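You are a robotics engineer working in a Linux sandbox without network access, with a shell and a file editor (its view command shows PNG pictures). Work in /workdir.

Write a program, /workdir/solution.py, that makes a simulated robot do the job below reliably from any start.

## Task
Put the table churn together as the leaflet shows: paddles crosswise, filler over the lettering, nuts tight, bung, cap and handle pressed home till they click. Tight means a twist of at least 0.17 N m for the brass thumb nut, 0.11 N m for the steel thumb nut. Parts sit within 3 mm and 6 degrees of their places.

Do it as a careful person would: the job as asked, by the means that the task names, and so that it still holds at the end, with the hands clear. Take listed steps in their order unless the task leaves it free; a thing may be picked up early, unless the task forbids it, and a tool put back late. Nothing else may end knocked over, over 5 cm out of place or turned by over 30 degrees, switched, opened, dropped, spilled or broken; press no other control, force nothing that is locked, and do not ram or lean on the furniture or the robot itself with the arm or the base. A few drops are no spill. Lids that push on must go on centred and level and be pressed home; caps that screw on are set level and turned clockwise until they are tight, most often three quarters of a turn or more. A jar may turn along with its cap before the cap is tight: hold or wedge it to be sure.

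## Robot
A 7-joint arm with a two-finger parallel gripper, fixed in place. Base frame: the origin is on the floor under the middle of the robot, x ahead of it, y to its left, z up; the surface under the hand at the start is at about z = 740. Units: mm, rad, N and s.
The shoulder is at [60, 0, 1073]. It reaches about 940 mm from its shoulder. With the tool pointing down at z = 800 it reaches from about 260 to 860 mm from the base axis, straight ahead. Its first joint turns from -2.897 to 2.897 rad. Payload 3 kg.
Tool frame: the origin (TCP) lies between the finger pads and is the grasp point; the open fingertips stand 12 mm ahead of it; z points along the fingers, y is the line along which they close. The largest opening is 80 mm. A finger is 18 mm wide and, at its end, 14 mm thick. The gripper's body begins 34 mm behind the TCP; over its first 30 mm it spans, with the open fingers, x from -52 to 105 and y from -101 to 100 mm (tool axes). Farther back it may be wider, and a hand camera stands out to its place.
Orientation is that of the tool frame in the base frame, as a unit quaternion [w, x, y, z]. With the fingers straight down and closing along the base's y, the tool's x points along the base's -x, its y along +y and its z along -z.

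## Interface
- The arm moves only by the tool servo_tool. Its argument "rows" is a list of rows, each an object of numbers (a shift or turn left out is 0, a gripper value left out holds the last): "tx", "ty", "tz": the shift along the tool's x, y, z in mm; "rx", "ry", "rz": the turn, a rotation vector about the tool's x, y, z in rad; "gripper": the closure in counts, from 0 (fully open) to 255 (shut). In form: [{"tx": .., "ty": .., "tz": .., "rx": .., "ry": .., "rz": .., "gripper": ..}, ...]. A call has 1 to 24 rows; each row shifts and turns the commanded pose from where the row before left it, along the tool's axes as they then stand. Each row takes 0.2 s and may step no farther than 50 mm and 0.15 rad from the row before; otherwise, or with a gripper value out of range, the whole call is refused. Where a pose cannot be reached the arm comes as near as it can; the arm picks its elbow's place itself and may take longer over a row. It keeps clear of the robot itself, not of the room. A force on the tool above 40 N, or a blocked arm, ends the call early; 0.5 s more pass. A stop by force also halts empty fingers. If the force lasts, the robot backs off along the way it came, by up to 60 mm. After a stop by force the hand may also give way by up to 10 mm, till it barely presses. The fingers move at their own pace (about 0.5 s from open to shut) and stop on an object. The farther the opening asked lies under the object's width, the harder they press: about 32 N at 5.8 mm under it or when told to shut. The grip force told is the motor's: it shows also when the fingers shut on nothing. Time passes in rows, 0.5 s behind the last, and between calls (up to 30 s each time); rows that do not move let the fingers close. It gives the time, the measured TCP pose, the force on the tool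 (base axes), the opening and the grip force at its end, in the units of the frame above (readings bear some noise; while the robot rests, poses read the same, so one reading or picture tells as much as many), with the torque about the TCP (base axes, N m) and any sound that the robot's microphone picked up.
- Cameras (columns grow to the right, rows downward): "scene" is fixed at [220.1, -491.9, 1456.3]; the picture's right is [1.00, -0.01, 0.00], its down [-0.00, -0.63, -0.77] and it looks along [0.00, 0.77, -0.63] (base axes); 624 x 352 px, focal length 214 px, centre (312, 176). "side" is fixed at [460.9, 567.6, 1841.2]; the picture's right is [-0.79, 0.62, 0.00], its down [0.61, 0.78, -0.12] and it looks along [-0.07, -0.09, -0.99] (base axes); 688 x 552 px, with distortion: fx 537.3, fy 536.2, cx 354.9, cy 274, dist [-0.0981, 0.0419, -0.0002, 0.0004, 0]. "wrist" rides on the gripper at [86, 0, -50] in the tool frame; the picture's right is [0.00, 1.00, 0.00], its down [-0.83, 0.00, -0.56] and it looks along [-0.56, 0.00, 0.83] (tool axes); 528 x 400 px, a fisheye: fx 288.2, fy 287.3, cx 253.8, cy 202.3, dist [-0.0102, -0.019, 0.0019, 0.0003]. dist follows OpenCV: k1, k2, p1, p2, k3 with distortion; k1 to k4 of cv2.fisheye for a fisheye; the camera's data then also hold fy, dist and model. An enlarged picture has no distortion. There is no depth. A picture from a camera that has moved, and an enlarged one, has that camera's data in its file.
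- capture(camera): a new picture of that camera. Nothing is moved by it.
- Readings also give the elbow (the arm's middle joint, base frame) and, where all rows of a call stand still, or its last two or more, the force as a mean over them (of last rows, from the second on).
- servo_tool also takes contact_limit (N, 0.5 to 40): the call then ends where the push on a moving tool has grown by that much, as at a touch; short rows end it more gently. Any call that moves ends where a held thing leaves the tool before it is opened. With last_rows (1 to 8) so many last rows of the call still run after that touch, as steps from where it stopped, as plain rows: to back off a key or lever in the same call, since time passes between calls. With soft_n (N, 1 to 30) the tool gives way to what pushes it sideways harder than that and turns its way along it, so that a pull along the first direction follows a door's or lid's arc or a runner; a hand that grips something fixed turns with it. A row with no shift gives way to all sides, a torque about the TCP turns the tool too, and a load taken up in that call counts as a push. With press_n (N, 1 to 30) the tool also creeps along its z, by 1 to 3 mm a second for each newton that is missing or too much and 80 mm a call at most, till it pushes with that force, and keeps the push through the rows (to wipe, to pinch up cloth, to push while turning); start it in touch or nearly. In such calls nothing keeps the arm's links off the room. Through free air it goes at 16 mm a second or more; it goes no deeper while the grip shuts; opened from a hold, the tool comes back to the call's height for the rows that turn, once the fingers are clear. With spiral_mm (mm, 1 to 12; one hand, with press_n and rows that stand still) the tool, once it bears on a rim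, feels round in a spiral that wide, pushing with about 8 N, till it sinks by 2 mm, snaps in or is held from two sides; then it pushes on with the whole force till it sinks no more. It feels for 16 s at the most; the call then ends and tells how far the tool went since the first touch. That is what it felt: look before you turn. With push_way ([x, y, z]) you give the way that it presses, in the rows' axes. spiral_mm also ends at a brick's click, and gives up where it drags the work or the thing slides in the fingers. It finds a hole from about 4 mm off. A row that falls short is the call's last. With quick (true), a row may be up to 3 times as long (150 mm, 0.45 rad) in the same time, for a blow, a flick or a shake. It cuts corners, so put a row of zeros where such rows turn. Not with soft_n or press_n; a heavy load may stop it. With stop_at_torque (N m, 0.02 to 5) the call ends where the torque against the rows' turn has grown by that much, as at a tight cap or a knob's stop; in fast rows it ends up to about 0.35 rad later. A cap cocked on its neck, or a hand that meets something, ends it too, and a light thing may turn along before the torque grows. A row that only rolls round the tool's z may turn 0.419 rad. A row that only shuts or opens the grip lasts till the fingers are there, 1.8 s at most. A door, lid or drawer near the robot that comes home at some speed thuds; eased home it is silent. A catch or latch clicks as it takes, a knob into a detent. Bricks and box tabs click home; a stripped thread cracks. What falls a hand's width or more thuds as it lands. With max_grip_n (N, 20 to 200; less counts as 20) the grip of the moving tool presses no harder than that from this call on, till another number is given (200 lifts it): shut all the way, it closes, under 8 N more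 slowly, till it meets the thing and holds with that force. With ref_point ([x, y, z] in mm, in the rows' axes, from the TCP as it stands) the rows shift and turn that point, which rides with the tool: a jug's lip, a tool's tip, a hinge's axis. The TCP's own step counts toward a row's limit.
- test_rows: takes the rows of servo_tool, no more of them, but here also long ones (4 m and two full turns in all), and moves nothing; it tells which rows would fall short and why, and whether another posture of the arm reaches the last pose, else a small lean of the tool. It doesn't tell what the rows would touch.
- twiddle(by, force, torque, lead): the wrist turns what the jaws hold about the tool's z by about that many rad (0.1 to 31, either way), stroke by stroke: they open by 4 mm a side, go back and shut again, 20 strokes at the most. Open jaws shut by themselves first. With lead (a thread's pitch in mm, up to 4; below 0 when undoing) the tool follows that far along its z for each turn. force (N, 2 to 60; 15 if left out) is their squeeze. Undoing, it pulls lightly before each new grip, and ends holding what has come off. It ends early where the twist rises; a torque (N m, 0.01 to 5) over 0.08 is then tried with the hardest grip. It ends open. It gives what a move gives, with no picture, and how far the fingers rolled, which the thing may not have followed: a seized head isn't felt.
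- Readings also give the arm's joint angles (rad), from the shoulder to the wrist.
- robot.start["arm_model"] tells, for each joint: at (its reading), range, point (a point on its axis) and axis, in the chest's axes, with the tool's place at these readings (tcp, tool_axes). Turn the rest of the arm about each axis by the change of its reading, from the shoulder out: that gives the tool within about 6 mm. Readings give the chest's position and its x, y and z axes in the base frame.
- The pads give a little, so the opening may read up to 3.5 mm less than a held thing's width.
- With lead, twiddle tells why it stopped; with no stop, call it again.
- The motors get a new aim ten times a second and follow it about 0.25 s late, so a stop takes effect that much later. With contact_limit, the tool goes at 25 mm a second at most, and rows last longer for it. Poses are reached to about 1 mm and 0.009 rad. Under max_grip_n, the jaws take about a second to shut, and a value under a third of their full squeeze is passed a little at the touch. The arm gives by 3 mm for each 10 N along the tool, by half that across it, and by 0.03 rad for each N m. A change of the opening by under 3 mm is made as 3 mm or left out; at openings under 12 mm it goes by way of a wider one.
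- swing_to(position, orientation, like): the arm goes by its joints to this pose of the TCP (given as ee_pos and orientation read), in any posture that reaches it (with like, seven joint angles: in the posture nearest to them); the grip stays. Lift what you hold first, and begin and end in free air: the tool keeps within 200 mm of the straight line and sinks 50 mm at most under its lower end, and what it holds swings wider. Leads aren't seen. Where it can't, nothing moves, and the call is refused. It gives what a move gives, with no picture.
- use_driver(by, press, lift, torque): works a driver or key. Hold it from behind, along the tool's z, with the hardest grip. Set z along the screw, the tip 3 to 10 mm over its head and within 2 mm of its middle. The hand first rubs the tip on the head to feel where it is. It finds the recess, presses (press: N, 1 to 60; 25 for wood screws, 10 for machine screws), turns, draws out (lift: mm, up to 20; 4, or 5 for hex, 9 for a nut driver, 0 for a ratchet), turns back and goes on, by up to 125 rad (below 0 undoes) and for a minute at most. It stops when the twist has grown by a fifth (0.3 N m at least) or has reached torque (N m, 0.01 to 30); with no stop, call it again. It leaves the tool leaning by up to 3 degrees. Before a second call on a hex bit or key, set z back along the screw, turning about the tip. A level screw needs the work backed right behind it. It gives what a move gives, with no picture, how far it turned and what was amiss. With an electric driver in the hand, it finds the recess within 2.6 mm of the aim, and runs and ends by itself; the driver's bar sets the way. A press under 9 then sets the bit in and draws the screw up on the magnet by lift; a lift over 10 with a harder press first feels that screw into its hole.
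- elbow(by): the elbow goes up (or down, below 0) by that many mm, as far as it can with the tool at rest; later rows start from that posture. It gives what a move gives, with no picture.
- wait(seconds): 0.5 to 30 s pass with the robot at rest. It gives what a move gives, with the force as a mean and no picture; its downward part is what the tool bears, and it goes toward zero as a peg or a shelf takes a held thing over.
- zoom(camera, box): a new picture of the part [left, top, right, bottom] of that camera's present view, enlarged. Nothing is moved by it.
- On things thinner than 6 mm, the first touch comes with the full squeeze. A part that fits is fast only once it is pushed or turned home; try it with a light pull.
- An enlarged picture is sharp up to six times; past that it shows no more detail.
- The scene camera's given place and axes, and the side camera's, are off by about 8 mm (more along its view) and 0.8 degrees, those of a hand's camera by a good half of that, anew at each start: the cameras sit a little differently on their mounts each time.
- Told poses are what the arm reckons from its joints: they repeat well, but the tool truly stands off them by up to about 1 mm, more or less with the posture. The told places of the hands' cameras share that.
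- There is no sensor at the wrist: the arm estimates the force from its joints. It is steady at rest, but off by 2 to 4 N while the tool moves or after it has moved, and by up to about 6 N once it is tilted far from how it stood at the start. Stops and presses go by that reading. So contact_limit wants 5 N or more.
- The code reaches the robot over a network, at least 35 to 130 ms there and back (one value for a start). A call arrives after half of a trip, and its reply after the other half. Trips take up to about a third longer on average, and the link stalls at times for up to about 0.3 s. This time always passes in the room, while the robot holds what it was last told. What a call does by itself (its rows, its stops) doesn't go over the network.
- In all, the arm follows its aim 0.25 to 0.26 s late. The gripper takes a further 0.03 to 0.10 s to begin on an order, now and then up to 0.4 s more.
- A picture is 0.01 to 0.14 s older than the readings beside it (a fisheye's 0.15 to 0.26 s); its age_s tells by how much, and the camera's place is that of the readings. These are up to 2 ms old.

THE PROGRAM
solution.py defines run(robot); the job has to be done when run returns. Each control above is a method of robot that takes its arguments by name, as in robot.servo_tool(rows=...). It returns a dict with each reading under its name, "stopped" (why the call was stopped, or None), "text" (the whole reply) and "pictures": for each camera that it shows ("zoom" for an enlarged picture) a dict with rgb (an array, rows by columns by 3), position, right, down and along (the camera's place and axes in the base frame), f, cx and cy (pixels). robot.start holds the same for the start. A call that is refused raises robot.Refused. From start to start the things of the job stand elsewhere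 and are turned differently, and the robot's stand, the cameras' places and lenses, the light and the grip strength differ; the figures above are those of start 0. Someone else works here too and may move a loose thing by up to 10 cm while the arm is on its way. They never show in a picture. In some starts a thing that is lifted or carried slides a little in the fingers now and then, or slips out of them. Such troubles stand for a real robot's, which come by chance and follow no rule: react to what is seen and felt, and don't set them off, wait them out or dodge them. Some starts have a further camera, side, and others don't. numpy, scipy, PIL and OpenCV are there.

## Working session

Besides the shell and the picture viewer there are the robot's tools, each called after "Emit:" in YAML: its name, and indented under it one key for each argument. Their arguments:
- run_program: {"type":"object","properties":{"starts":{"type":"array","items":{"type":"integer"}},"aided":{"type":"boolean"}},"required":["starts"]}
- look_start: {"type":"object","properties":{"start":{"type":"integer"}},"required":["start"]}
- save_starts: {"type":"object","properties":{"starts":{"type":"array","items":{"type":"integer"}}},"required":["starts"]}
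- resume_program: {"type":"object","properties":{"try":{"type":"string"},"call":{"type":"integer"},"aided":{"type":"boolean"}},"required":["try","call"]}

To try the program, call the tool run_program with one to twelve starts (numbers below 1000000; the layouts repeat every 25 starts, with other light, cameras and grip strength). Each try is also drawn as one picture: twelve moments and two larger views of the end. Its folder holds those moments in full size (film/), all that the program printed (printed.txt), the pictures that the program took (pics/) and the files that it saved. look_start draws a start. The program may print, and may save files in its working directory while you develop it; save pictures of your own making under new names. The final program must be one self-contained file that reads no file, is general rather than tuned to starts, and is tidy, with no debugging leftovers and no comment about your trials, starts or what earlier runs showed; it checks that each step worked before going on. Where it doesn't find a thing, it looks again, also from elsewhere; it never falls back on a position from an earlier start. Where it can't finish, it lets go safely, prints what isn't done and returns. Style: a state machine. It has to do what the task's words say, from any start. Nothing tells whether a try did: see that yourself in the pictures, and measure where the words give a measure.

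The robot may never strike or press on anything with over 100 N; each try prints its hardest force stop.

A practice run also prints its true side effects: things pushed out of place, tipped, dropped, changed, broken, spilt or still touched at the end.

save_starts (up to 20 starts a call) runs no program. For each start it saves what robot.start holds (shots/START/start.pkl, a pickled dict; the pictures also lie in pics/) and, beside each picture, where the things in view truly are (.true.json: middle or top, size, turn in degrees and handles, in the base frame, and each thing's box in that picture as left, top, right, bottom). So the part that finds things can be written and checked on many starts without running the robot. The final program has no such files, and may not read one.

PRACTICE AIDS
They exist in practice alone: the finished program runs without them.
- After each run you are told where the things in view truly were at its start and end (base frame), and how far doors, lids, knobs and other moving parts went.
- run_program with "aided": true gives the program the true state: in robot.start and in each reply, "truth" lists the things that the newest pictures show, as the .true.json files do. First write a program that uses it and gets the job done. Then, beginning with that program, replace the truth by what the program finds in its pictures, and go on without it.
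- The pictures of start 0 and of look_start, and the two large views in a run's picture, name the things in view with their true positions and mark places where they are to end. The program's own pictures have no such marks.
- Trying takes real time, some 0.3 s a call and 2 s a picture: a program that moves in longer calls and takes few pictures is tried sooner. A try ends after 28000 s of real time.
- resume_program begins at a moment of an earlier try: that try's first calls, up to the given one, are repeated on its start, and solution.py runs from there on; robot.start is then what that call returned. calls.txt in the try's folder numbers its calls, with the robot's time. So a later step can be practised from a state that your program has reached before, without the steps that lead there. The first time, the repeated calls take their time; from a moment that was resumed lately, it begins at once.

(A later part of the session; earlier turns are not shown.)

```bash
cd /workdir/src; sed -n 250,700p p6_job.py
```

```text
        arm.swing(first)
        ring(570, np.linspace(-0.9, 1.8, 6) + shift)
        self.white = table_white(views)
        table = TableMap(views, self.white)
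        ring(760, [a for a in spaced(-1.2, 2.0, 0.4) + shift if table.cover(box_round(place_at(a, 650), 60)).mean() < 0.6])
        return views

    def missing(self):
        kinds = [CROCK, HOLDER] + [step.kind for step in STEPS]
        for thing in self.things:
            kinds.remove(thing.kind)
        return kinds

    def identify(self, patches):
        """Looks closely at each patch and shares the missing kinds out among them."""
        kinds = [kind for kind in self.missing() if kind is not SPINDLE or self.calibrated]
        known = [(t.kind.shape, t.frame) for t in self.things]
        frames, scores = {}, np.zeros((len(patches), len(kinds)))
        for row, patch in enumerate(patches):
            area, centre = len(patch) * TableMap.CELL ** 2, patch.mean(0)
            fitting = [kind for kind in dict.fromkeys(kinds) if 0.55 * kind.area - 200 < area < 4 * kind.area + 1500 * self.surveys ** 2]
            if fitting:
                size = 12 + np.abs(patch - centre).max()
                points = box_round(centre + 0.4 * size * Z, np.array([1, 1, 0.5]) * size)
                view = self.look_at(points, 380, bearing(centre) + 0.8, 0.35, known)
            for kind in fitting:
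                frames[row, kind], scores[row, [k is kind for k in kinds]] = recognise(
                    view, kind, patch, self.white, known, self.surveys > 1)
        for row, column in zip(*linear_sum_assignment(scores ** 2, maximize=True)):
            if scores[row, column] > 0.36:
                self.things.append(Thing(kinds[column], frames[row, kinds[column]], kinds[column] is CROCK))
                self.table.explain(self.things[-1])

    def follow_churn(self):
        """Finds the churn again, wherever within a hand's width it now stands."""
        crock = self.on_churn(CROCK)
        view = self.look_at(box_round(crock.place + RIM * Z, np.array([190, 190, 10])), 380, bearing(crock.place) + 0.8, 0.1)
        if not (self.measure_churn([view]) or self.measure_churn([view], 120, 0.9)):
            raise Trouble('the churn is not found')

    # ------------------------------------------------------------ measuring

    def measure_loose(self, thing, views, reach=7.0):
        """Fits a thing that lies near where it was last seen."""
        kind, others = thing.kind, self.in_the_way(thing)
        if kind is SPINDLE and tilt_of(thing.frame) < 0.5:
            return self.measure_spindle(thing, views)
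        spread, middle = freedom(kind, thing.frame), standing(apply(thing.frame, kind.shape.middle), 0)
        starts = [middle @ turn(Z, a) @ inverse(middle) @ thing.frame for a in (spaced(-0.16, 0.16, 0.04) if spread[5] > FIXED else [0])]
        frame, agreed = locate_part(views, kind, starts, reach, spread, others)
        if agreed >= SURE:
            thing.frame = frame
        return agreed >= SURE

    def measure_spindle(self, spindle, views):
        """Fits the spindle, which leans and turns about its foot in holder or bearing."""
        upright = standing(apply(self.on_churn(CROCK).frame, FOOT * Z) if spindle.mounted else spindle.place, yaw_of(spindle.frame))
        foot = pose(apply(upright, 12 * Z))
        shape, others = SPINDLE.shape, self.in_the_way(spindle)
        play = 0.02 if self.on_churn(LID) else 0.06
        leans = spaced(-1.2 * play, 1.2 * play, 0.012)
        starts = [foot @ pose(axes=rotation((a, b, 0))) @ inverse(foot) @ spun(upright, c)
                  for a in leans for b in leans for c in SPINDLE.turns(24)]
        frame, agreed = locate(views, shape, starts, 1.0, (0.5, 0.5, 0.5, play, play, 1.0), others, count=5, pivot=foot)
        if agreed >= SURE:
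            spindle.frame = frame
        return agreed >= SURE

    def measure_wheel(self, views):
        """Fits the wheel, which turns on its post."""
        wheel = self.on_churn(WHEEL)
        starts = [spun(wheel.frame, a) for a in around(60)]
        frame, agreed = locate_part(views, WHEEL, starts, 1.0, (0.6, 0.6, 0.6, 0.01, 0.01, 1.0), self.in_the_way(wheel))
        if agreed >= SURE:
            wheel.frame = frame
        return agreed >= SURE

    def measure_held(self):
        """Fits the part between the fingers."""
        kind, tool = self.part.kind, self.arm.tool
        view = self.arm.look(outline(kind.shape, tool @ self.held, 5))
        tool = view.tool
        prior = tool @ self.held
        starts = [tool @ turn(Y, a) @ self.held for a in (0, -0.06, 0.06, -0.14, 0.14)]
        spin = 0.1 if kind.symmetry else FIXED
        frame, agreed = locate([view], kind.shape, starts, 3.0, (0.6, 0.6, 1.0, 0.015, 0.05, spin), (),
                               (tool[:3, 1], tool[:3, 2]), pivot=tool, prior=prior)
        if agreed >= SURE:
            self.held = inverse(tool) @ frame
        return agreed >= SURE

    def measure_churn(self, views, reach=6.0, swing=0.08):
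        """Fits the churn by its lid or crock and moves all that is mounted along with it."""
        body = self.on_churn(LID) or self.on_churn(CROCK)
        starts = [spun(body.frame, a) for a in spaced(-swing, swing, 0.04)]
        frame, agreed = locate(views, body.kind.shape, starts, reach, (FREE, FREE, 1.0, 0.002, 0.002, 1.0), self.in_the_way(body))
        if agreed < SURE:
            return False
        change = frame @ inverse(body.frame)
        for thing in self.things:
            if thing.mounted:
                thing.frame = change @ thing.frame
        return True

    # ------------------------------------------------------------ states

    def survey(self):
        """Maps the table and finds each thing that is not known or no longer where it was."""
        views = self.sweep(0.13 * (self.surveys % 3))
        self.surveys += 1
        if not self.calibrated:
            self.pads = pad_view(views)
            calibrate_on_pads(self.pads)
        self.table = TableMap(views, self.white)
        if self.on_churn(CROCK):
            self.follow_churn()
        gone = [t for t in self.things if not t.mounted and self.table.cover(t.cloud).mean() < 0.6]
        self.things = [t for t in self.things if t not in gone]
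        for thing in self.things:
            self.table.explain(thing)
        self.identify([patch for patch in self.table.patches()[::-1] if len(patch) > 1000])
        self.identify(self.table.patches() + [footprint(t) for t in gone if not self.table.cover(t.cloud).any()])
        self.identify(self.table.patches(at_edges=True)[::-1])
        self.scenery = self.table.scenery()
        if SPINDLE in self.missing() and HOLDER not in self.missing():
            self.things.append(Thing(SPINDLE, shifted(next(t for t in self.things if t.kind is HOLDER).frame, 4.3 * Z)))
        if self.missing():
            raise Trouble(f'not found: {", ".join(kind.name for kind in self.missing())}')
        return State.FIND if self.calibrated else State.STUDY_CROCK

    def study_crock(self):
        """Calibrates the camera on the fingers and the crock, and finds the side with the lettering."""
        arm, crock = self.arm, self.on_churn(CROCK)
        near = yaw_of(crock.frame) + QUARTER
        near += np.pi * (abs(wrapped(near - bearing(crock.place))) > QUARTER)
        points = outline(CROCK.shape, crock.frame, 8)
        views = [self.look_at(points, 255, near + a, slant) for a, slant in ((0, 0.9), (1.9, 0.6), (-1.9, 0.1))]
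        starts = [spun(crock.frame, a) for a in np.linspace(-0.1, 0.1, 5)]
        frame, _ = locate(views[-1:], CROCK.shape, starts, 14, others=self.in_the_way(crock))
        crock.frame, agreed = calibrate(views, self.pads, CROCK.shape, frame)
        if agreed < SURE:
            raise Trouble('the crock is not where it was seen')
        sides = [crock.frame, spun(crock.frame, np.pi)]
        blue = [max([share for view in views if (share := lettering(view, side, self.in_the_way(crock))) is not None],
                    default=None) for side in sides]
        print('   calib', round(agreed, 2), arm.mount[:3, 3].round(2), departure(arm.mount, arm.told_mount, arm.told_mount)[3:].round(4), crock.place.round(1), blue)
        if blue == [None, None]:
            raise Trouble("the crock's sides are not seen")
        crock.frame = sides[np.argmax([0.03 if share is None else share for share in blue])]
        self.calibrated = True
        return State.NEXT_STEP

    def next_step(self):
        if self.index == len(STEPS):
            return State.FINISH
        self.attempts, self.moves, self.part = 0, 0, None
        return State.FIND

    def find(self):
        loose = [t for t in self.things if t.kind is self.step.kind and not t.mounted]
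        self.part = min(loose, key=lambda t: distance_out(t.place))
        self.grasp = self.direct_grasp(self.part.frame)
        return State.RESTAGE if self.grasp is None else State.PICK

    def take(self):
        """Looks at the part from over the grasp, grips it and lifts it."""
        part, arm, (tool, width) = self.part, self.arm, (self.grasp.tool, self.grasp.width)
        relative = inverse(part.frame) @ tool
        arm.grip(width + PLAY)
        self.go(shifted(backed_off(tool, 25), (HOVER - 25) * Z))
        if not self.measure_loose(part, [arm.look(outline(part.kind.shape, part.frame, 10))]):
            raise Trouble('the part is not where it was seen')
        tool = part.frame @ relative
        if part.kind is not SPINDLE:
            tool[2, 3] = self.grasp.tool[2, 3]
        arm.move(backed_off(tool, 25), rest=1)
        arm.move(tool, speed=8)
        held = inverse(arm.tool) @ part.frame
        arm.grip(0)
        if not -4 < arm.opening - width < 1.5:
            raise Trouble(f'the fingers closed to {arm.opening} mm')
        self.held = held
        arm.move(shifted(arm.tool, 30 * (part.frame[:3, 2] if part.kind is SPINDLE else Z)), speed=8, rest=1)

    def put_down(self, end):
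        """Sets the held part on the table in that pose and backs off."""
        arm, part = self.arm, self.part
        self.go(shifted(end @ inverse(self.held), 30 * Z))
        if self.measure_held() and part.kind.symmetry == 0:
            end = end @ turn(Z, yaw_of(inverse(end) @ arm.tool @ self.held))
        tool = end @ inverse(self.held)
        arm.move(shifted(tool, max(8, 5 - height_over_table(tool, arm.opening)) * Z), speed=10)
        arm.feel(shifted(tool, -6 * Z), 5)
        arm.move(shifted(arm.tool, 1.2 * Z), rest=2)
        self.let_go()
        part.frame = settled(part.kind, part.frame)
        arm.move(backed_off(arm.tool, 25), speed=8, rest=0)
        arm.move(shifted(arm.tool, 30 * Z), rest=0)

    def put_back(self):
        """Sets the held part down as it was taken up, on a free spot."""
        end = next(self.landings(self.part.frame, self.held, self.grasp.width, self.free_spots()), None)
        if end is None:
            raise Trouble('there is no room to set the part down')
        self.put_down(end)

    def restage(self):
        """Sets the part down again, nearer to upright or in easier reach."""
        self.grasp, end = self.plan_restaging()
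        self.take()
        self.put_down(end)
        self.moves += 1
        if self.moves > 8:
            raise Trouble('the part does not come to stand well')
        return State.FIND

    def pick(self):
        self.take()
        return State.MOUNT

    def sight(self, tool):
        """Measures the held part and its seat from both sides of the pose from which it will go on."""
        step, arm, views = self.step, self.arm, []
        base = self.on_churn(step.base)
        peg = apply(base.frame, (*step.seat[:2], step.entry))
        body = self.on_churn(LID) or self.on_churn(CROCK)
        height = peg[2] + 18 - (tool @ self.held)[2, 3]
        if step.kind is SPINDLE:
            height += 95
        back, aside = (75, 50) if step.kind is LID else (0, 30)
        stands = [shifted(tool, height * Z + tool[:3, :3] @ (-back, side * aside, 0)) for side in (-1, 1)]
        stands.sort(key=lambda stand: gap(stand, arm.tool)[0])
        for stand in stands:
            while clearance(stand, arm.opening, self.cloud(), self.load()) < 13:
                stand = shifted(stand, 5 * Z)
            self.go(drawn_in(stand, FULL_STRETCH))
            if views and not self.measure_held():
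                raise Trouble('the part is not seen between the fingers')
            top = apply(body.frame, (0, 0, RIM if body.kind is CROCK else BAR_TOP))
            views.append(arm.look(np.vstack([box_round(peg, 22), box_round(top, (50, 50, 5))]), (step.kind.shape, self.held)))
        if not self.measure_churn(views):
            raise Trouble('the churn is not where it was seen')
        if step.base is SPINDLE and not self.measure_spindle(base, views):
            raise Trouble('the spindle is not seen')
        if step.base is WHEEL and not self.measure_wheel(views):
            raise Trouble('the wheel is not seen')
        return views

    def way_in(self, views):
        """The part's poses from just over its peg or hole to where the fingers leave it."""
        step, now = self.step, self.arm.tool @ self.held
        seat = min(self.seats(), key=lambda frame: gap(frame, now)[1])
        if not step.kind.symmetry:
            seat = standing(seat[:3, 3], yaw_of(now))
        rise = (step.entry - step.seat[2]) * Z
        if step.kind is BRASS_NUT:
            lid = [(LID.shape, self.on_churn(LID).frame)]
            seat = shifted(fit(views, STUD, shifted(seat, rise), (0.6, 0.6, FIXED, FIXED, FIXED, FIXED), lid)[0], -rise)
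        first, last = shifted(seat, rise + 3 * Z), shifted(seat, step.proud * Z)
        if step.base is not SPINDLE:
            return [first, last]
        return [standing(apply(self.on_churn(SPINDLE).frame, z * Z), yaw_of(seat))
                for z in (SPINDLE_LENGTH + 3, step.seat[2] + step.proud)]

    def insert(self, last):
        """Feels down to that pose; where the hand bears too high, it feels round for the hole."""
        arm, beyond = self.arm, (self.step.finish is not Finish.SLIDE) * 5
        for _ in range(4):
            arm.feel(shifted(last, -beyond * Z))
            if arm.tool[2, 3] - last[2, 3] < 3:
                return
            if self.step.kind is WHEEL and arm.tool[2, 3] - last[2, 3] < 10:
                last = spun(last, 0.06)
                arm.move(spun(shifted(arm.tool, 4 * Z), 0.06), speed=3)
                continue
            arm.call('servo_tool', rows=[{}] * 3, press_n=8.0, spiral_mm=4.0, push_way=(-arm.tool[2, :3]).tolist())
            if arm.tool[2, 3] - last[2, 3] < 3:
                return
            last = pose((*arm.tool[:2, 3], last[2, 3]), last[:3, :3])
        raise Trouble('the part does not go on')

    def mount(self):
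        step, arm, part = self.step, self.arm, self.part
        tools = self.mounting_poses(self.held)
        if not tools:
            raise Trouble('the seat is out of reach')
        first, last = self.way_in(self.sight(tools[0].tool))
        seat = shifted(last, -step.proud * Z)
        first, last = first @ inverse(self.held), last @ inverse(self.held)
        arm.move(shifted(first, max(arm.tool[2, 3] - first[2, 3], 10) * Z), rest=1)
        arm.move(shifted(first, 6 * Z), speed=12)
        arm.move(first, speed=4)
        arm.clicks = 0
        self.insert(last)
        print('   proud', ((arm.tool @ self.held)[:3, 3] - seat[:3, 3]).round(1))
        self.let_go()
        part.frame, part.mounted, part.slack = seat, True, step.proud - 1.2
        arm.move(shifted(arm.tool, (step.entry - step.seat[2] - step.proud + 25) * Z), speed=10, rest=0)
        return State.SECURE

    def let_go(self):
        self.part.frame = self.arm.tool @ self.held
        self.held = None
        self.arm.grip(self.grasp.width + PLAY)

    def stroke(self, nut):
        """The tool poses along the longest clockwise turn that the open fingers can make round the nut."""
        height = max(nut.place[2] + 4.5, self.on_churn(LID).place[2] + BAR_TOP + 4) + TIPS
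        cloud, runs = self.cloud(nut), [[]]
        for twist in np.arange(3.3, -1.8, -0.1):
            tool = pointing_down((*nut.place[:2], height), bearing(nut.place) + twist)
            free = in_reach(tool) and clearance(tool, nut.kind.width + 14, cloud) > 3
            runs.append(runs[-1][-20:] + [tool] if free else [])
        best = max(runs, key=lambda run: 30 * len(run) - sum(self.awkwardness(tool) for tool in run) / 10)
        if len(best) < 4:
            raise Trouble('there is no room to turn the nut')
        return best

    def screw(self, nut, torque=None):
        """Spins the nut down till it nearly bears and, given a torque, turns it tighter than that."""
        arm, tools = self.arm, self.stroke(nut)
        sweep, start, opening = 0.1 * (len(tools) - 1), tools[0], nut.kind.width + 10
        inward = self.on_churn(LID).place - nut.place
        entry = max(tools, key=lambda tool: abs(tool[:3, 1] @ inward)) if nut.kind is BRASS_NUT else start
        arm.grip(opening)
        self.go(shifted(entry, 30 * Z))
        arm.move(entry, speed=8)
        if nut.kind is BRASS_NUT:
            if not arm.feel(shifted(entry, -8 * Z), 5):
                raise Trouble("the lid's bar is not felt")
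            start = shifted(start, (arm.tool[2, 3] + 1.2 - start[2, 3]) * Z)
            arm.move(pose(start[:3, 3], entry[:3, :3]))
        while nut.slack > sweep / (4 * np.pi):
            nut.slack -= sweep / (2 * np.pi)
            arm.spin(start, sweep, opening)
        if torque:
            if not any(self.twist(start, sweep, 1.15 * torque) for _ in range(round(2 * np.pi * 5 / sweep))):
                raise Trouble('the nut does not get tight')
            self.twist(start, sweep, 1.45 * torque)
        arm.move(shifted(arm.tool, 30 * Z), speed=10, rest=0)

    def twist(self, start, sweep, torque):
        """One stroke on a nut that may get tight; tells whether the twist rose to the torque."""
        self.arm.follow(straight(self.arm.tool, start))
        stopped = self.arm.call('twiddle', by=sweep, force=25.0, torque=torque, lead=0.05)['stopped']
        if stopped and 'torque asked' not in stopped:
            raise Trouble(f'the nut was not turned: {stopped}')
        return bool(stopped)

    def press(self, part):
        """Pushes on the part's top with the shut fingertips, harder and harder till it has clicked."""
        arm, top = self.arm, apply(part.frame, part.kind.shape.high[2] * Z) + TIPS * Z
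        tools = self.ranked([pointing_down(top, a) for a in around(24)], -PLAY, self.cloud(part))
        if not tools:
            raise Trouble('there is no room to press the part')
        tool = min(tools, key=lambda grasp: grasp.cost + 5 * gap(grasp.tool, arm.tool)[1]).tool
        self.go(shifted(tool, 30 * Z))
        arm.grip(0)
        arm.move(shifted(tool, (self.step.entry - self.step.seat[2] + 3) * Z), speed=8)
        arm.feel(shifted(tool, -5 * Z), 5)
        for force in (12.0, 18.0, 24.0, 30.0):
            clicked = arm.clicks > 0
            arm.call('servo_tool', rows=[{}] * 8, press_n=force)
            if clicked:
                break
        arm.move(shifted(tool, 20 * Z), speed=6)
        if not arm.clicks:
            raise Trouble('the part has not clicked')

    def secure(self):
        step, part = self.step, self.part
        if step.finish is Finish.PRESS:
            self.press(part)
        if step.finish is Finish.RUN_DOWN:
            self.screw(part)
        if step.finish is Finish.TIGHTEN:
            for nut in [part] + [t for t in self.resting(part) if t.kind is part.kind]:
                self.screw(nut, step.torque)
        return State.CHECK

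    def check(self):
        """Looks at the part from two sides, and goes on only if it sits at its place."""
        part, shape = self.part, self.part.kind.shape
        points, yaw = outline(shape, part.frame, 14), yaw_of(self.arm.tool @ DOWN) + 0.8 * self.attempts
        slant = 0.6 if self.on_churn(LID) else 0.35
        views = [self.look_at(points, 150 + 1.3 * np.ptp(points, axis=0).max(), yaw + a, slant) for a in (0, 1.0)]
        print('   churn', self.measure_churn(views))
        frame, agreed = locate(views, shape, [shifted(part.frame, h * Z) for h in (0, 2, 4, -2)], 3,
                               (2, 2, 3, 0.02, 0.02, 0.3 if part.kind.symmetry else FIXED), self.in_the_way(part))
        print('   check', (frame[:3, 3] - part.place).round(1), round(np.degrees(gap(frame, part.frame)[1]), 1), round(agreed, 2))
        self.index += 1
        return State.NEXT_STEP

    def get_clear(self):
        """Lifts the hand, with the part if the fingers still hold it, and else with them open."""
        arm = self.arm
        arm.call('wait', seconds=1.5)
        if self.held is None or abs(arm.opening - self.grasp.width) > 5:
            self.held = None
            arm.grip(max(arm.opening, self.grasp.width + PLAY if self.grasp else 0))
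        arm.move(drawn_in(shifted(arm.tool, np.clip(TABLE + 260 - arm.tool[2, 3], 0, 100) * Z), FULL_STRETCH), speed=10, rest=0)

    def recover(self):
        """Gets the hand clear, then tries again with the part in hand or on the churn, or looks for it anew."""
        self.attempts += 1
        if self.attempts > 7:
            return State.FINISH
        self.get_clear()
        if self.held is not None or self.part and self.part.mounted:
            self.follow_churn()
        if self.held is not None and self.attempts % 3:
            return State.MOUNT
        if self.held is not None:
            self.put_back()
            return State.FIND
        if self.part and self.part.mounted:
            return State.SECURE
        if self.part in self.things:
            self.things.remove(self.part)
        return State.SURVEY

    def finish(self):
        """Leaves the hand empty and clear of everything, and tells what is not done."""
        with suppress(Trouble):
            self.get_clear()
            if self.held is not None:
                self.put_back()
                self.get_clear()
        undone = [step.name for step in STEPS[self.index:]]
        print(f'Not done: {", ".join(undone)}.' if undone else 'The churn is put together.')
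        return State.END


def run(robot):
    Job(robot).run()
```

```bash
cd /workdir/dev; cat build.py dbg.py views.py real.py ed.py; cat tune.py tu2.py; cat falls.py
```

```text
# build.py [extra files] [resume=RUN:STEP:STATE[:k]] [stop=STEP:STATE]
import glob,sys,pickle,base64
src=''.join(open(f).read() for f in sorted(glob.glob('/workdir/src/p[0-9]_*.py'))).rstrip()+'\n'
for extra in sys.argv[1:]:
    if extra.startswith('resume='):
        run,step,state,*k=extra[7:].split(':'); run=glob.glob(f'/workdir/runs/{run}*')[0]
        m=[m for m in pickle.load(open(run+'/log.pkl','rb'))['marks'] if (m['step'],m['state'])==(int(step),state)][int(k[0]) if k else 0]
        src+=f"\nRESUME=({m['n']},{state!r},{base64.b64encode(m['blob'])!r})\n"; print('resume',run.split('/')[-1],'call',m['n'])
    elif extra.startswith('stop='):
        step,state=extra[5:].split(':'); src+=f"\nSTOP=({step},{state!r})\n"
    else: src+='\n\n'+open('/workdir/dev/'+extra).read()
open('/workdir/solution.py','w').write(src); compile(src,'solution.py','exec'); print(len(src.splitlines()),'lines')
# ---- debugging harness (never part of the final program)
import zlib, pickle, sys, time, base64, traceback
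KINDS={k.name:k for k in list(globals().values()) if isinstance(k,Kind)}
SHAPES={id(k.shape):n for n,k in KINDS.items()}; SHAPES[id(STUD)]='stud'
NAMES={'churn crock':'crock','churn spindle':'spindle','churn paddle':'paddle','paddle collar':'collar','churn lid':'lid','churn pinion':'pinion','crank wheel':'wheel','brass thumb nut':'brass nut','spindle cap':'cap','steel thumb nut':'steel nut','crank handle':'handle','filler bung':'bung','spindle holder':'spindle holder'}
QUIET=False; T0=time.time()
import builtins, re
LOG=open('log.txt','w'); BRIEF=[]
def print(*a):
    s=' '.join(map(str,a)); LOG.write(s+'\n'); LOG.flush()
    if not s.startswith((' ','==')): BRIEF.append(f'#{SPY.n} '+s.replace('a move was stopped: stopped in row','row').replace('; the commanded pose is now the measured one','')[-900 if 'Trace' in s else 0:][:900 if 'Trace' in s else 110])
class Spy:
    def __init__(s,robot,n0=0):
        s.r=robot; s.Refused=robot.Refused; s.start=robot.start; s.n=n0; s.truth=[]; s.views={}; s.fits=[]; s.marks=[]; s.q=[]
    def __getattr__(s,name):
        f=getattr(s.r,name)
        def g(**k):
            r=f(**k); s.n+=1
            if 'truth' in r: s.truth=r['truth'] if isinstance(r['truth'],list) else r['truth']['things']
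            if 'ee_pos' in r:
                odd={a:b for a,b in k.items() if a!='rows'}; grip=[x['gripper'] for x in k.get('rows',[]) if 'gripper' in x]
                extra={a:b for a,b in r.items() if a not in ('stopped','text','time_s','ee_pos','orientation','wrist_force','moment','grip_width','grasp_force','joint angles','elbow','chest position','chest axes','pictures','truth',"joints allow a turn about the tool's z of") and 'mean' not in a and not a.startswith('stop') and not (name=='elbow' and a.startswith('out of'))}
                s.q.append((s.n,name,r['ee_pos'],r['joint angles'],r['elbow'],r['time_s']))
                if name=='twiddle' and not r['stopped']: return r
                if name=='swing_to': odd={'q':r['joint angles']}
                if name=='elbow': odd={'by':round(k['by']),'q':r['joint angles']}
                if QUIET is not None and (r['stopped'] or not QUIET) and (odd or grip or r['stopped'] or extra) and not (name=='elbow' or list(odd)==['contact_limit'] and not r['stopped'] and not extra):
                    print(f'   #{s.n} {name} {odd or ""} {grip or ""} p={r["ee_pos"]} F={r["wrist_force"]} M={r["moment"]} w={r["grip_width"]} {extra or ""} {(r["stopped"] or "").replace("the force on the tool changed by as much as was asked; the commanded pose now lies on the row's line, as far along as the tool got","TOUCH")[:300]}')
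            return r
        return g
def brief(T): return f'{T[:3,3].round(2)} yaw {np.degrees(yaw_of(T)):.1f} tilt {np.degrees(tilt_of(T)):.1f}'
def name_of(shape): return SHAPES.get(id(shape),'other')
def overlay(view,shape,T,others,text,name):
    im=np.uint8(view.image).copy(); P,uv,n=view.edges(shape,T,others)
    if len(P):
        off,st=view.nearest_edges(uv,n,3)
        for p,o,s in zip(uv,off,st): cv2.circle(im,tuple(np.int32(p*16)),16,(0,90,255) if abs(o)<1.5 and s>.3 else (255,0,255),-1,cv2.LINE_AA,4)
    cv2.putText(im,text,(4,20),0,.6,(0,0,0),4); cv2.putText(im,text,(4,20),0,.6,(255,255,0),1); cv2.imwrite(name,im[...,::-1],[cv2.IMWRITE_JPEG_QUALITY,85])
_look,_locate=Arm.look,locate
def look_(self,points=None,load=None):
    v=_look(self,points,load); v.n=SPY.n; v.truth=SPY.truth
    SPY.views[v.n]=dict(f=v.focal,c=v.centre,tool=v.tool,w=self.opening,truth=SPY.truth,mount=v.mount.copy(),load=load and (name_of(load[0]),load[1])); return v
Arm.look=look_
LOUD=[True]
def locate(views,shape,starts,reach,spread=ON_TABLE,others=(),*a,**k):
    t=time.process_time(); T,s=_locate(views,shape,starts,reach,spread,others,*a,**k)
    if LOUD[0] and not isinstance(views[0].n,str):
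        print(f'   fit#{views[0].n} {name_of(shape)} {s:.2f} {brief(T)} ({time.process_time()-t:.1f}s)')
        SPY.fits.append(dict(views=[v.n for v in views],shape=name_of(shape),starts=starts,reach=reach,spread=spread,others=[(name_of(x),y) for x,y in others],a=a,k=k,T=T,s=s,mount=views[0].mount.copy()))
        for v in views[:2]: overlay(v,shape,T,others,f'{v.n} {name_of(shape)} {s:.2f}',f'f{v.n:04d}_{name_of(shape).split()[0]}.jpg')
    return T,s
_held=Job.measure_held
def held_(self,*a):
    was=self.held; ok=_held(self,*a); print('   held',ok,brief(DOWN@self.held),'rot',rotation_vector((self.held@inverse(was))[:3,:3]).round(3),'moved',(self.held[:3,3]-was[:3,3]).round(2)); return ok
Job.measure_held=held_
_rec=recognise
def recognise(view,kind,patch,white,others,*a):
    LOUD[0]=False; t=time.process_time(); T,s=_rec(view,kind,patch,white,others,*a); LOUD[0]=True
    if T is None: return T,s
    P=apply(T,kind.shape.patch); tint=tints(np.median(view.colours(view.project(P)[None])[0],0),white)
    REC.setdefault(view.n,[view,len(patch)*4,patch.mean(0),[]])[3].append((s,kind,T,tint,time.process_time()-t)); return T,s
REC={}
_ident=Job.identify
def ident_(self,*a):
    REC.clear(); _ident(self,*a)
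    for n,(v,A,c,L) in REC.items():
        L.sort(key=lambda x:-x[0]); tr=[t for t in v.truth if t['name'] in NAMES]; tr=min(tr,key=lambda t:np.linalg.norm(c[:2]-t['centre'][:2])) if tr else None
        if self.surveys>1 or L[0][0]<.5 or len(L)>1 and L[1][0]>L[0][0]-.15 or tr and NAMES[tr['name']]!=L[0][1].name: print(f'   patch#{n} A={A} {c[:2].round()}',tr and (tr['name'],round(np.linalg.norm(c[:2]-tr['centre'][:2]))),L[0][3].round(2),' '.join(f'{k.name}={s:.2f}/t{tilt_of(T):.1f}' for s,k,T,*_ in L[:3]),f'{sum(x[4] for x in L):.1f}s')
        overlay(v,L[0][1].shape,L[0][2],(),f'{n} {L[0][1].name} {L[0][0]:.2f}',f'p{n:04d}.jpg')
    cv2.imwrite(f'map{SPY.n:04d}.png',255-255*self.table.covered[::-1])
Job.identify=ident_
def freeze(job):
    d={k:v for k,v in job.__dict__.items() if k not in ('arm','things','part','pads','table','scenery')}
    d['grasp']=job.grasp and (job.grasp.tool,job.grasp.width,job.grasp.cost)
    d['tablez']=None if job.table is None else zlib.compress(job.table.covered.tobytes())
    return dict(d=d,things=[(t.kind.name,t.frame.tolist(),t.mounted) for t in job.things],part=job.things.index(job.part) if job.part in job.things else None,mount=job.arm.mount.tolist(),told=job.arm.told_mount.tolist(),tool=job.arm.tool.tolist(),opening=job.arm.opening,lens={k:(v if k!='rgb' else None) for k,v in job.arm.lens.items()})
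def thaw(robot,st):
    job=Job.__new__(Job); arm=job.arm=Arm.__new__(Arm); arm.robot=robot; arm.lens=dict(st['lens'],rgb=np.zeros((400,528,3))); arm.mount=np.array(st['mount']); arm.told_mount=np.array(st['told']); arm.tool=np.array(st['tool']); arm.opening=st['opening']; arm.reply={'joint angles':[0]*7}; arm.clicks=0
    job.surveys=1; job.moves=0; job.calibrated=True; job.__dict__.update(st['d']); job.things=[Thing(KINDS[n],np.array(f),m) for n,f,m in st['things']]; job.part=None if st['part'] is None else job.things[st['part']]
    job.grasp=job.grasp and Grasp(*job.grasp)
    job.pads=None; job.table=None; job.scenery=np.zeros((0,3))
    if job.__dict__.pop('tablez'):
        job.table=TableMap.__new__(TableMap); job.table.covered=np.frombuffer(zlib.decompress(st['d']['tablez']),np.uint8).reshape(1100,1100).copy(); job.scenery=job.table.scenery()
    return job
def truth_frame(t):
    kind=KINDS[NAMES[t['name']]]; c=np.array(t['centre']); yaw=np.radians(t['yaw'])
    if kind is HANDLE: F=standing(c,yaw)@turn(Y,-np.radians(t['tilt'])); return shifted(F,-21*F[:3,2])
    return standing((c[0],c[1],744.5 if kind is SPINDLE else TABLE),yaw)
def cheat_survey(self):
    seen={}
    for cam in ('side','scene'):
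        SPY.capture(camera=cam)
        for t in SPY.truth: seen[(t['name'],tuple(t['centre']))]=t
    self.things=[Thing(KINDS[NAMES[t['name']]],truth_frame(t),t['name']=='churn crock') for t in seen.values() if t['name'] in NAMES]
    return State.STUDY_CROCK
def wrap_state(name):
    f=getattr(Job,name)
    def g(self):
        (name in ('next_step','find') or print(f'== {name} [{self.step.name}] call {SPY.n} t={SPY.q[-1][5] if SPY.q else 0:.0f} wall={time.time()-T0:.0f}')); SPY.marks.append(dict(n=SPY.n,state=name,step=self.index,blob=pickle.dumps(freeze(self))))
        if STOP and (self.index,name)==STOP: return State.END
        return f(self)
    setattr(Job,name,g)
RESUME=None; STOP=None
def run(robot):
    global SPY
    for s in State:
        if hasattr(Job,s.name.lower()): wrap_state(s.name.lower())
    try:
        if RESUME:
            n,state,blob=RESUME; SPY=Spy(robot,n); job=thaw(SPY,pickle.loads(base64.b64decode(blob))); job.run(State[state.upper()])
        else:
            SPY=Spy(robot); job=Job(SPY); job.run()
    except Exception: print(traceback.format_exc()[-1500:])
    builtins.print('\n'.join(BRIEF[-8:]),f'wall={time.time()-T0:.0f}')
    pickle.dump(dict(views=SPY.views,fits=SPY.fits,marks=SPY.marks,q=SPY.q),open('log.pkl','wb'))
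from lib import *
KINDS={k.name:k for k in list(globals().values()) if isinstance(k,Kind)}
def runviews(run):
    run=glob.glob(f'/workdir/runs/{run}*')[0]; D=pickle.load(open(run+'/log.pkl','rb'))
    files=sorted(glob.glob(run+'/pics/*_zoom.png'),key=lambda f:int(f.split('/')[-1].split('_')[0]))[-len(D['views']):]
    assert len(files)==len(D['views']),(len(files),len(D['views']))
    class Lazy(dict):
        def __missing__(s,n):
            e=D['views'][n]; f=files[sorted(D['views']).index(n)]
            v=View(dict(rgb=cv2.imread(f)[...,::-1],f=e['f'],cx=e['c'][0]+.5,cy=e['c'][1]+.5),e['tool'],e['w'],e['mount'].copy(),e.get('load') and (KINDS[e['load'][0]].shape,e['load'][1]))
            v.truth=e['truth']; v.n=n; s[n]=v; return v
    return Lazy(),D
def others_of(f): return [(KINDS[n].shape,T) for n,T in f['others']]
from lib import *
import zlib
KINDS={k.name:k for k in list(globals().values()) if isinstance(k,Kind)}
def load(run,step=0,state='next_step',k=0):
    run=glob.glob(f'/workdir/runs/{run}*')[0]
    m=[m for m in pickle.load(open(run+'/log.pkl','rb'))['marks'] if (m['step'],m['state'])==(step,state)][k]; st=pickle.loads(m['blob'])
    J=Job.__new__(Job); J.__dict__.update(st['d']); J.things=[Thing(KINDS[n],np.array(f),m) for n,f,m in st['things']]; J.part=None if st['part'] is None else J.things[st['part']]
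    arm=J.arm=Arm.__new__(Arm); arm.mount=np.array(st['mount']); arm.tool=np.array(st['tool']); arm.opening=st['opening']
    J.table=TableMap.__new__(TableMap); J.table.covered=np.frombuffer(zlib.decompress(st['d']['tablez']),np.uint8).reshape(1100,1100).copy(); J.scenery=J.table.scenery(); return J
def dry(J):
    out=[]
    for J.index,step in enumerate(STEPS):
        loose=[t for t in J.things if t.kind is step.kind and not t.mounted]
        if not loose: out.append(f'NO {step.name}'); break
        J.part=p=min(loose,key=lambda t:distance_out(t.place))
        for k in range(4):
            g=J.direct_grasp(p.frame)
            if g: break
            t=time.time()
            try: g,F=J.plan_restaging()
            except Trouble: out.append(f'FAIL {step.name} r={distance_out(p.place):.0f} grasps={len(J.leaning_grasps(p.frame))} spots={len(J.free_spots())} mountable={bool(J.mounting_poses(DOWN@pose((-step.kind.grip[0],0,-step.kind.grip[1]))))}'); break
            tool=F@inverse(p.frame)@g.tool; ln=lambda t:np.degrees(np.arcsin(-t[2,0])).round()
            out.append(f'{step.name} r={distance_out(p.place):.0f} w{g.width} {ln(g.tool):.0f}/{to_polar(g.tool)[3]:.1f}>{ln(tool):.0f}/{to_polar(tool)[3]:.1f} t{tilt_of(F):.1f}')
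            p.frame=settled(p.kind,F)
        p.frame=J.seats()[0]; p.mounted=True
    return out
def picture(J):
    im=np.dstack([255-120*J.table.covered]*3).astype(np.uint8); M=J.table
    for p in J.scenery: cv2.circle(im,tuple(np.int32(M.cells(p))),1,(int(p[2]-740)%256,0,0),-1)
    for t in J.things:
        for c in np.int32(M.cells(t.cloud)): im[c[1],c[0]]=(0,0,255)
    return im[::-1][:750,400:].copy()
if __name__=='__main__':
    ims=[]
    for r in sys.argv[1:]: J=load(r); ims.append(picture(J)); print(r,dry(J),flush=True)
    save('../pics/m.png',ims,min(len(ims),3))
def sub(f,a,b):
    f=f if '/' in f else __import__('glob').glob(f'/workdir/src/{f}_*.py')[0]
    s=open(f).read(); assert s.count(a)==1,(f,s.count(a),a); open(f,'w').write(s.replace(a,b))
def between(f,a,b,new):
    f=f if '/' in f else __import__('glob').glob(f'/workdir/src/{f}_*.py')[0]
    s=open(f).read(); assert s.count(a)==1,(f,s.count(a),a); i=s.index(a); j=s.index(b,i+1) if b else len(s); open(f,'w').write(s[:i]+new+s[j:])
from views import *
from scipy.optimize import minimize
R={}
def rv(run):
    if run not in R: R[run]=runviews(run)
    return R[run]
def sample(run,n,name,z=None,held=None):
    V,D=rv(run); f=[f for f in D['fits'] if f['views'][0]==n and f['shape']==name][0]; views=[V[k] for k in f['views']]; T=f['T'].copy()
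    if held is not None:
        z=views[0].tool[2,3]-held; T=standing((*T[:2,3],z),yaw_of(T)); sp=(2,2,0.1,0.004,0.004,0.1)
    elif z is not None: T=standing((*T[:2,3],z),yaw_of(T)); sp=(2,2,0.2,FIXED,FIXED,0.1)
    else: sp=(2,2,2,0.01,0.01,0.1)
    return [views,T,sp,others_of(f)]
def score(shape,S,update=False):
    tot=[]
    for s in S:
        T,a=fit(s[0],shape,s[1],s[2],s[3],radii=(8,5,3,2) if update else (4,2,2))
        if update: s[1]=standing((*T[:2,3],s[1][2,3]),yaw_of(T)) if s[2][3]<.005 else T
        tot.append(a)
    return np.array(tot)
def tune(build,p,S,rounds=3,step=0.3):
    p=np.array(p,float); best=score(build(*p),S,True).mean()
    for r in range(rounds):
        for i in range(len(p)):
            for sg in (1,-1):
                while True:
                    q=p.copy(); q[i]+=sg*step; s=score(build(*q),S).mean()
                    if s<=best: break
                    p,best=q,s
        best=score(build(*p),S,True).mean(); step/=2
    print(p.round(2),score(build(*p),S).round(2)); return p
def free(shape,S):
    for views,T,sp,oth in S:
        F,a=fit(views,shape,T,(3,3,3,0.015,0.05,0.1),oth); T,_=fit(views,shape,T,sp,oth)
        print('  free-known',(F[:3,3]-T[:3,3]).round(2),round(np.degrees(tilt_of(F)),1),round(a,2))
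def show(shape,S,name='../pics/m.png'):
    ims=[]
    for views,T,sp,oth in S:
        T,_=fit(views,shape,T,sp,oth); ims+=[draw(views[0],[(shape,T)],1.0,oth)]
    save(name,ims,4,450)
from tune import *
def bung(pr,pz,r=14.5,low=7.9,e=1.55):
    shape = Shape(1.3, Round(r-e*0.4, (low, 24-e*0.4)), Round(pr, (pz, low+0.5)))
    shape.ring(r-0.1, low); shape.ring(pr, pz)
    shape.skin((r, low+0.5), (r, 24-e), (r-0.3*e, 24-0.3*e), (r-e, 24),(r-e-1,24.01))
    return shape
S=[sample('023',498,'bung',740),sample('023',510,'bung',held=22.5)]
p=tune(bung,[9.8,0.0],S); free(bung(*p),S)
def spindle(sh,nk,h,tip,tr,r):
    shape = Shape(3, Round(4, (0, FLANGE[0])), Round(9.5, FLANGE), Block((-5, 5), (-5, 5), (21, sh)),
                  Block((-h, h), (-h, h), (sh-.5, nk)), Round(r, (nk-.5, tip-1.2)), Round(tr, (tip-2, tip)))
    corners = ((1, 1), (-1, 1), (-1, -1), (1, -1))
    for a, b in corners: shape.line((5 * a, 5 * b, 22), (5 * a, 5 * b, sh))
    shape.pitch = 1.2
    for a, b in corners: shape.line((5 * a, 5 * b, sh), (h * a, h * b, nk))
    shape.square(h, nk); shape.ring(9.5, FLANGE[1]); shape.ring(tr, tip); shape.skin((r, nk+1), (r, tip-1.5))
    return shape
def sp(run,n):
    s=sample(run,n,'spindle'); s[1]=standing((*s[1][:2,3],748),yaw_of(s[1])); s[2]=(1,1,0.3,0.01,0.01,.1); return s
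P=[sp('016',209),sp('023',586)]
for sh in (128,130,132,134):
  for nk in (138,140,142): print(sh,nk,score(spindle(sh,nk,3,152,1.8,3),[list(x) for x in P],True).round(2))
q=tune(spindle,[130,140,3,152,1.8,3],P,3,0.6)
def cap(r,h,top):
    shape = Shape(1.0, Round(r, (0, h)), Round(4, (13, top))); shape.ring(r, 0.0); shape.ring(r, h); shape.skin((r, 0.5), (r, h-.5)); return shape
C=[sample('023',605,'cap',740),sample('023',614,'cap',held=14.5),sample('023',634,'cap')]
c=tune(cap,[9,14,16],C); free(cap(*c),C)
ims=[]
V=rv('023')[0]
for sh,SS in ((bung(*p),S[1:]),(spindle(*q),P),(cap(*c),C[1:2])):
  for s in SS:
    T=fit(s[0],sh,s[1],s[2],s[3])[0]; print(T[:3,3].round(1))
    for v in s[0]:
        im=draw(v,[(sh,T)],3.0,s[3])
        if len(s[0])>1: x,y=np.int32(v.project(apply(T,(0,0,135)))*3); im=np.pad(im,((225,225),(225,225),(0,0)))[y:y+450,x:x+450]
        ims.append(im)
save('../pics/m.png',ims,3,450)
from real import *
rng=np.random.default_rng(int(sys.argv[2]) if len(sys.argv)>2 else 0)
for i,step in enumerate(STEPS):
    for att in step.kind.falls:
        J=load(sys.argv[1]); J.index=i
        for J.index in range(i):
            p=[t for t in J.things if t.kind is J.step.kind and not t.mounted][0]; p.frame=J.seats()[0]; p.mounted=True
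        J.index=i; J.part=p=[t for t in J.things if t.kind is step.kind and not t.mounted][0]
        sp=J.free_spots(); R=resting_poses(p.kind,sp[rng.integers(len(sp))],*att); p.frame=R[rng.integers(len(R))]; out=[]; t=time.time()
        for k in range(5):
            g=J.direct_grasp(p.frame)
            if g: out.append(f'ok {tilt_of(g.tool@DOWN):.1f}'); break
            try: g,F=J.plan_restaging()
            except Trouble: out.append('FAIL'); break
            tool=F@inverse(p.frame)@g.tool; ln=lambda t:np.degrees(np.arcsin(-t[2,0])).round()
            out.append(f'w{g.width} {ln(g.tool):.0f}>{ln(tool):.0f} t{tilt_of(F):.2f}'); p.frame=settled(p.kind,F)
        print(step.name,np.round(att,2),out,f'{time.time()-t:.0f}s',flush=True)
```

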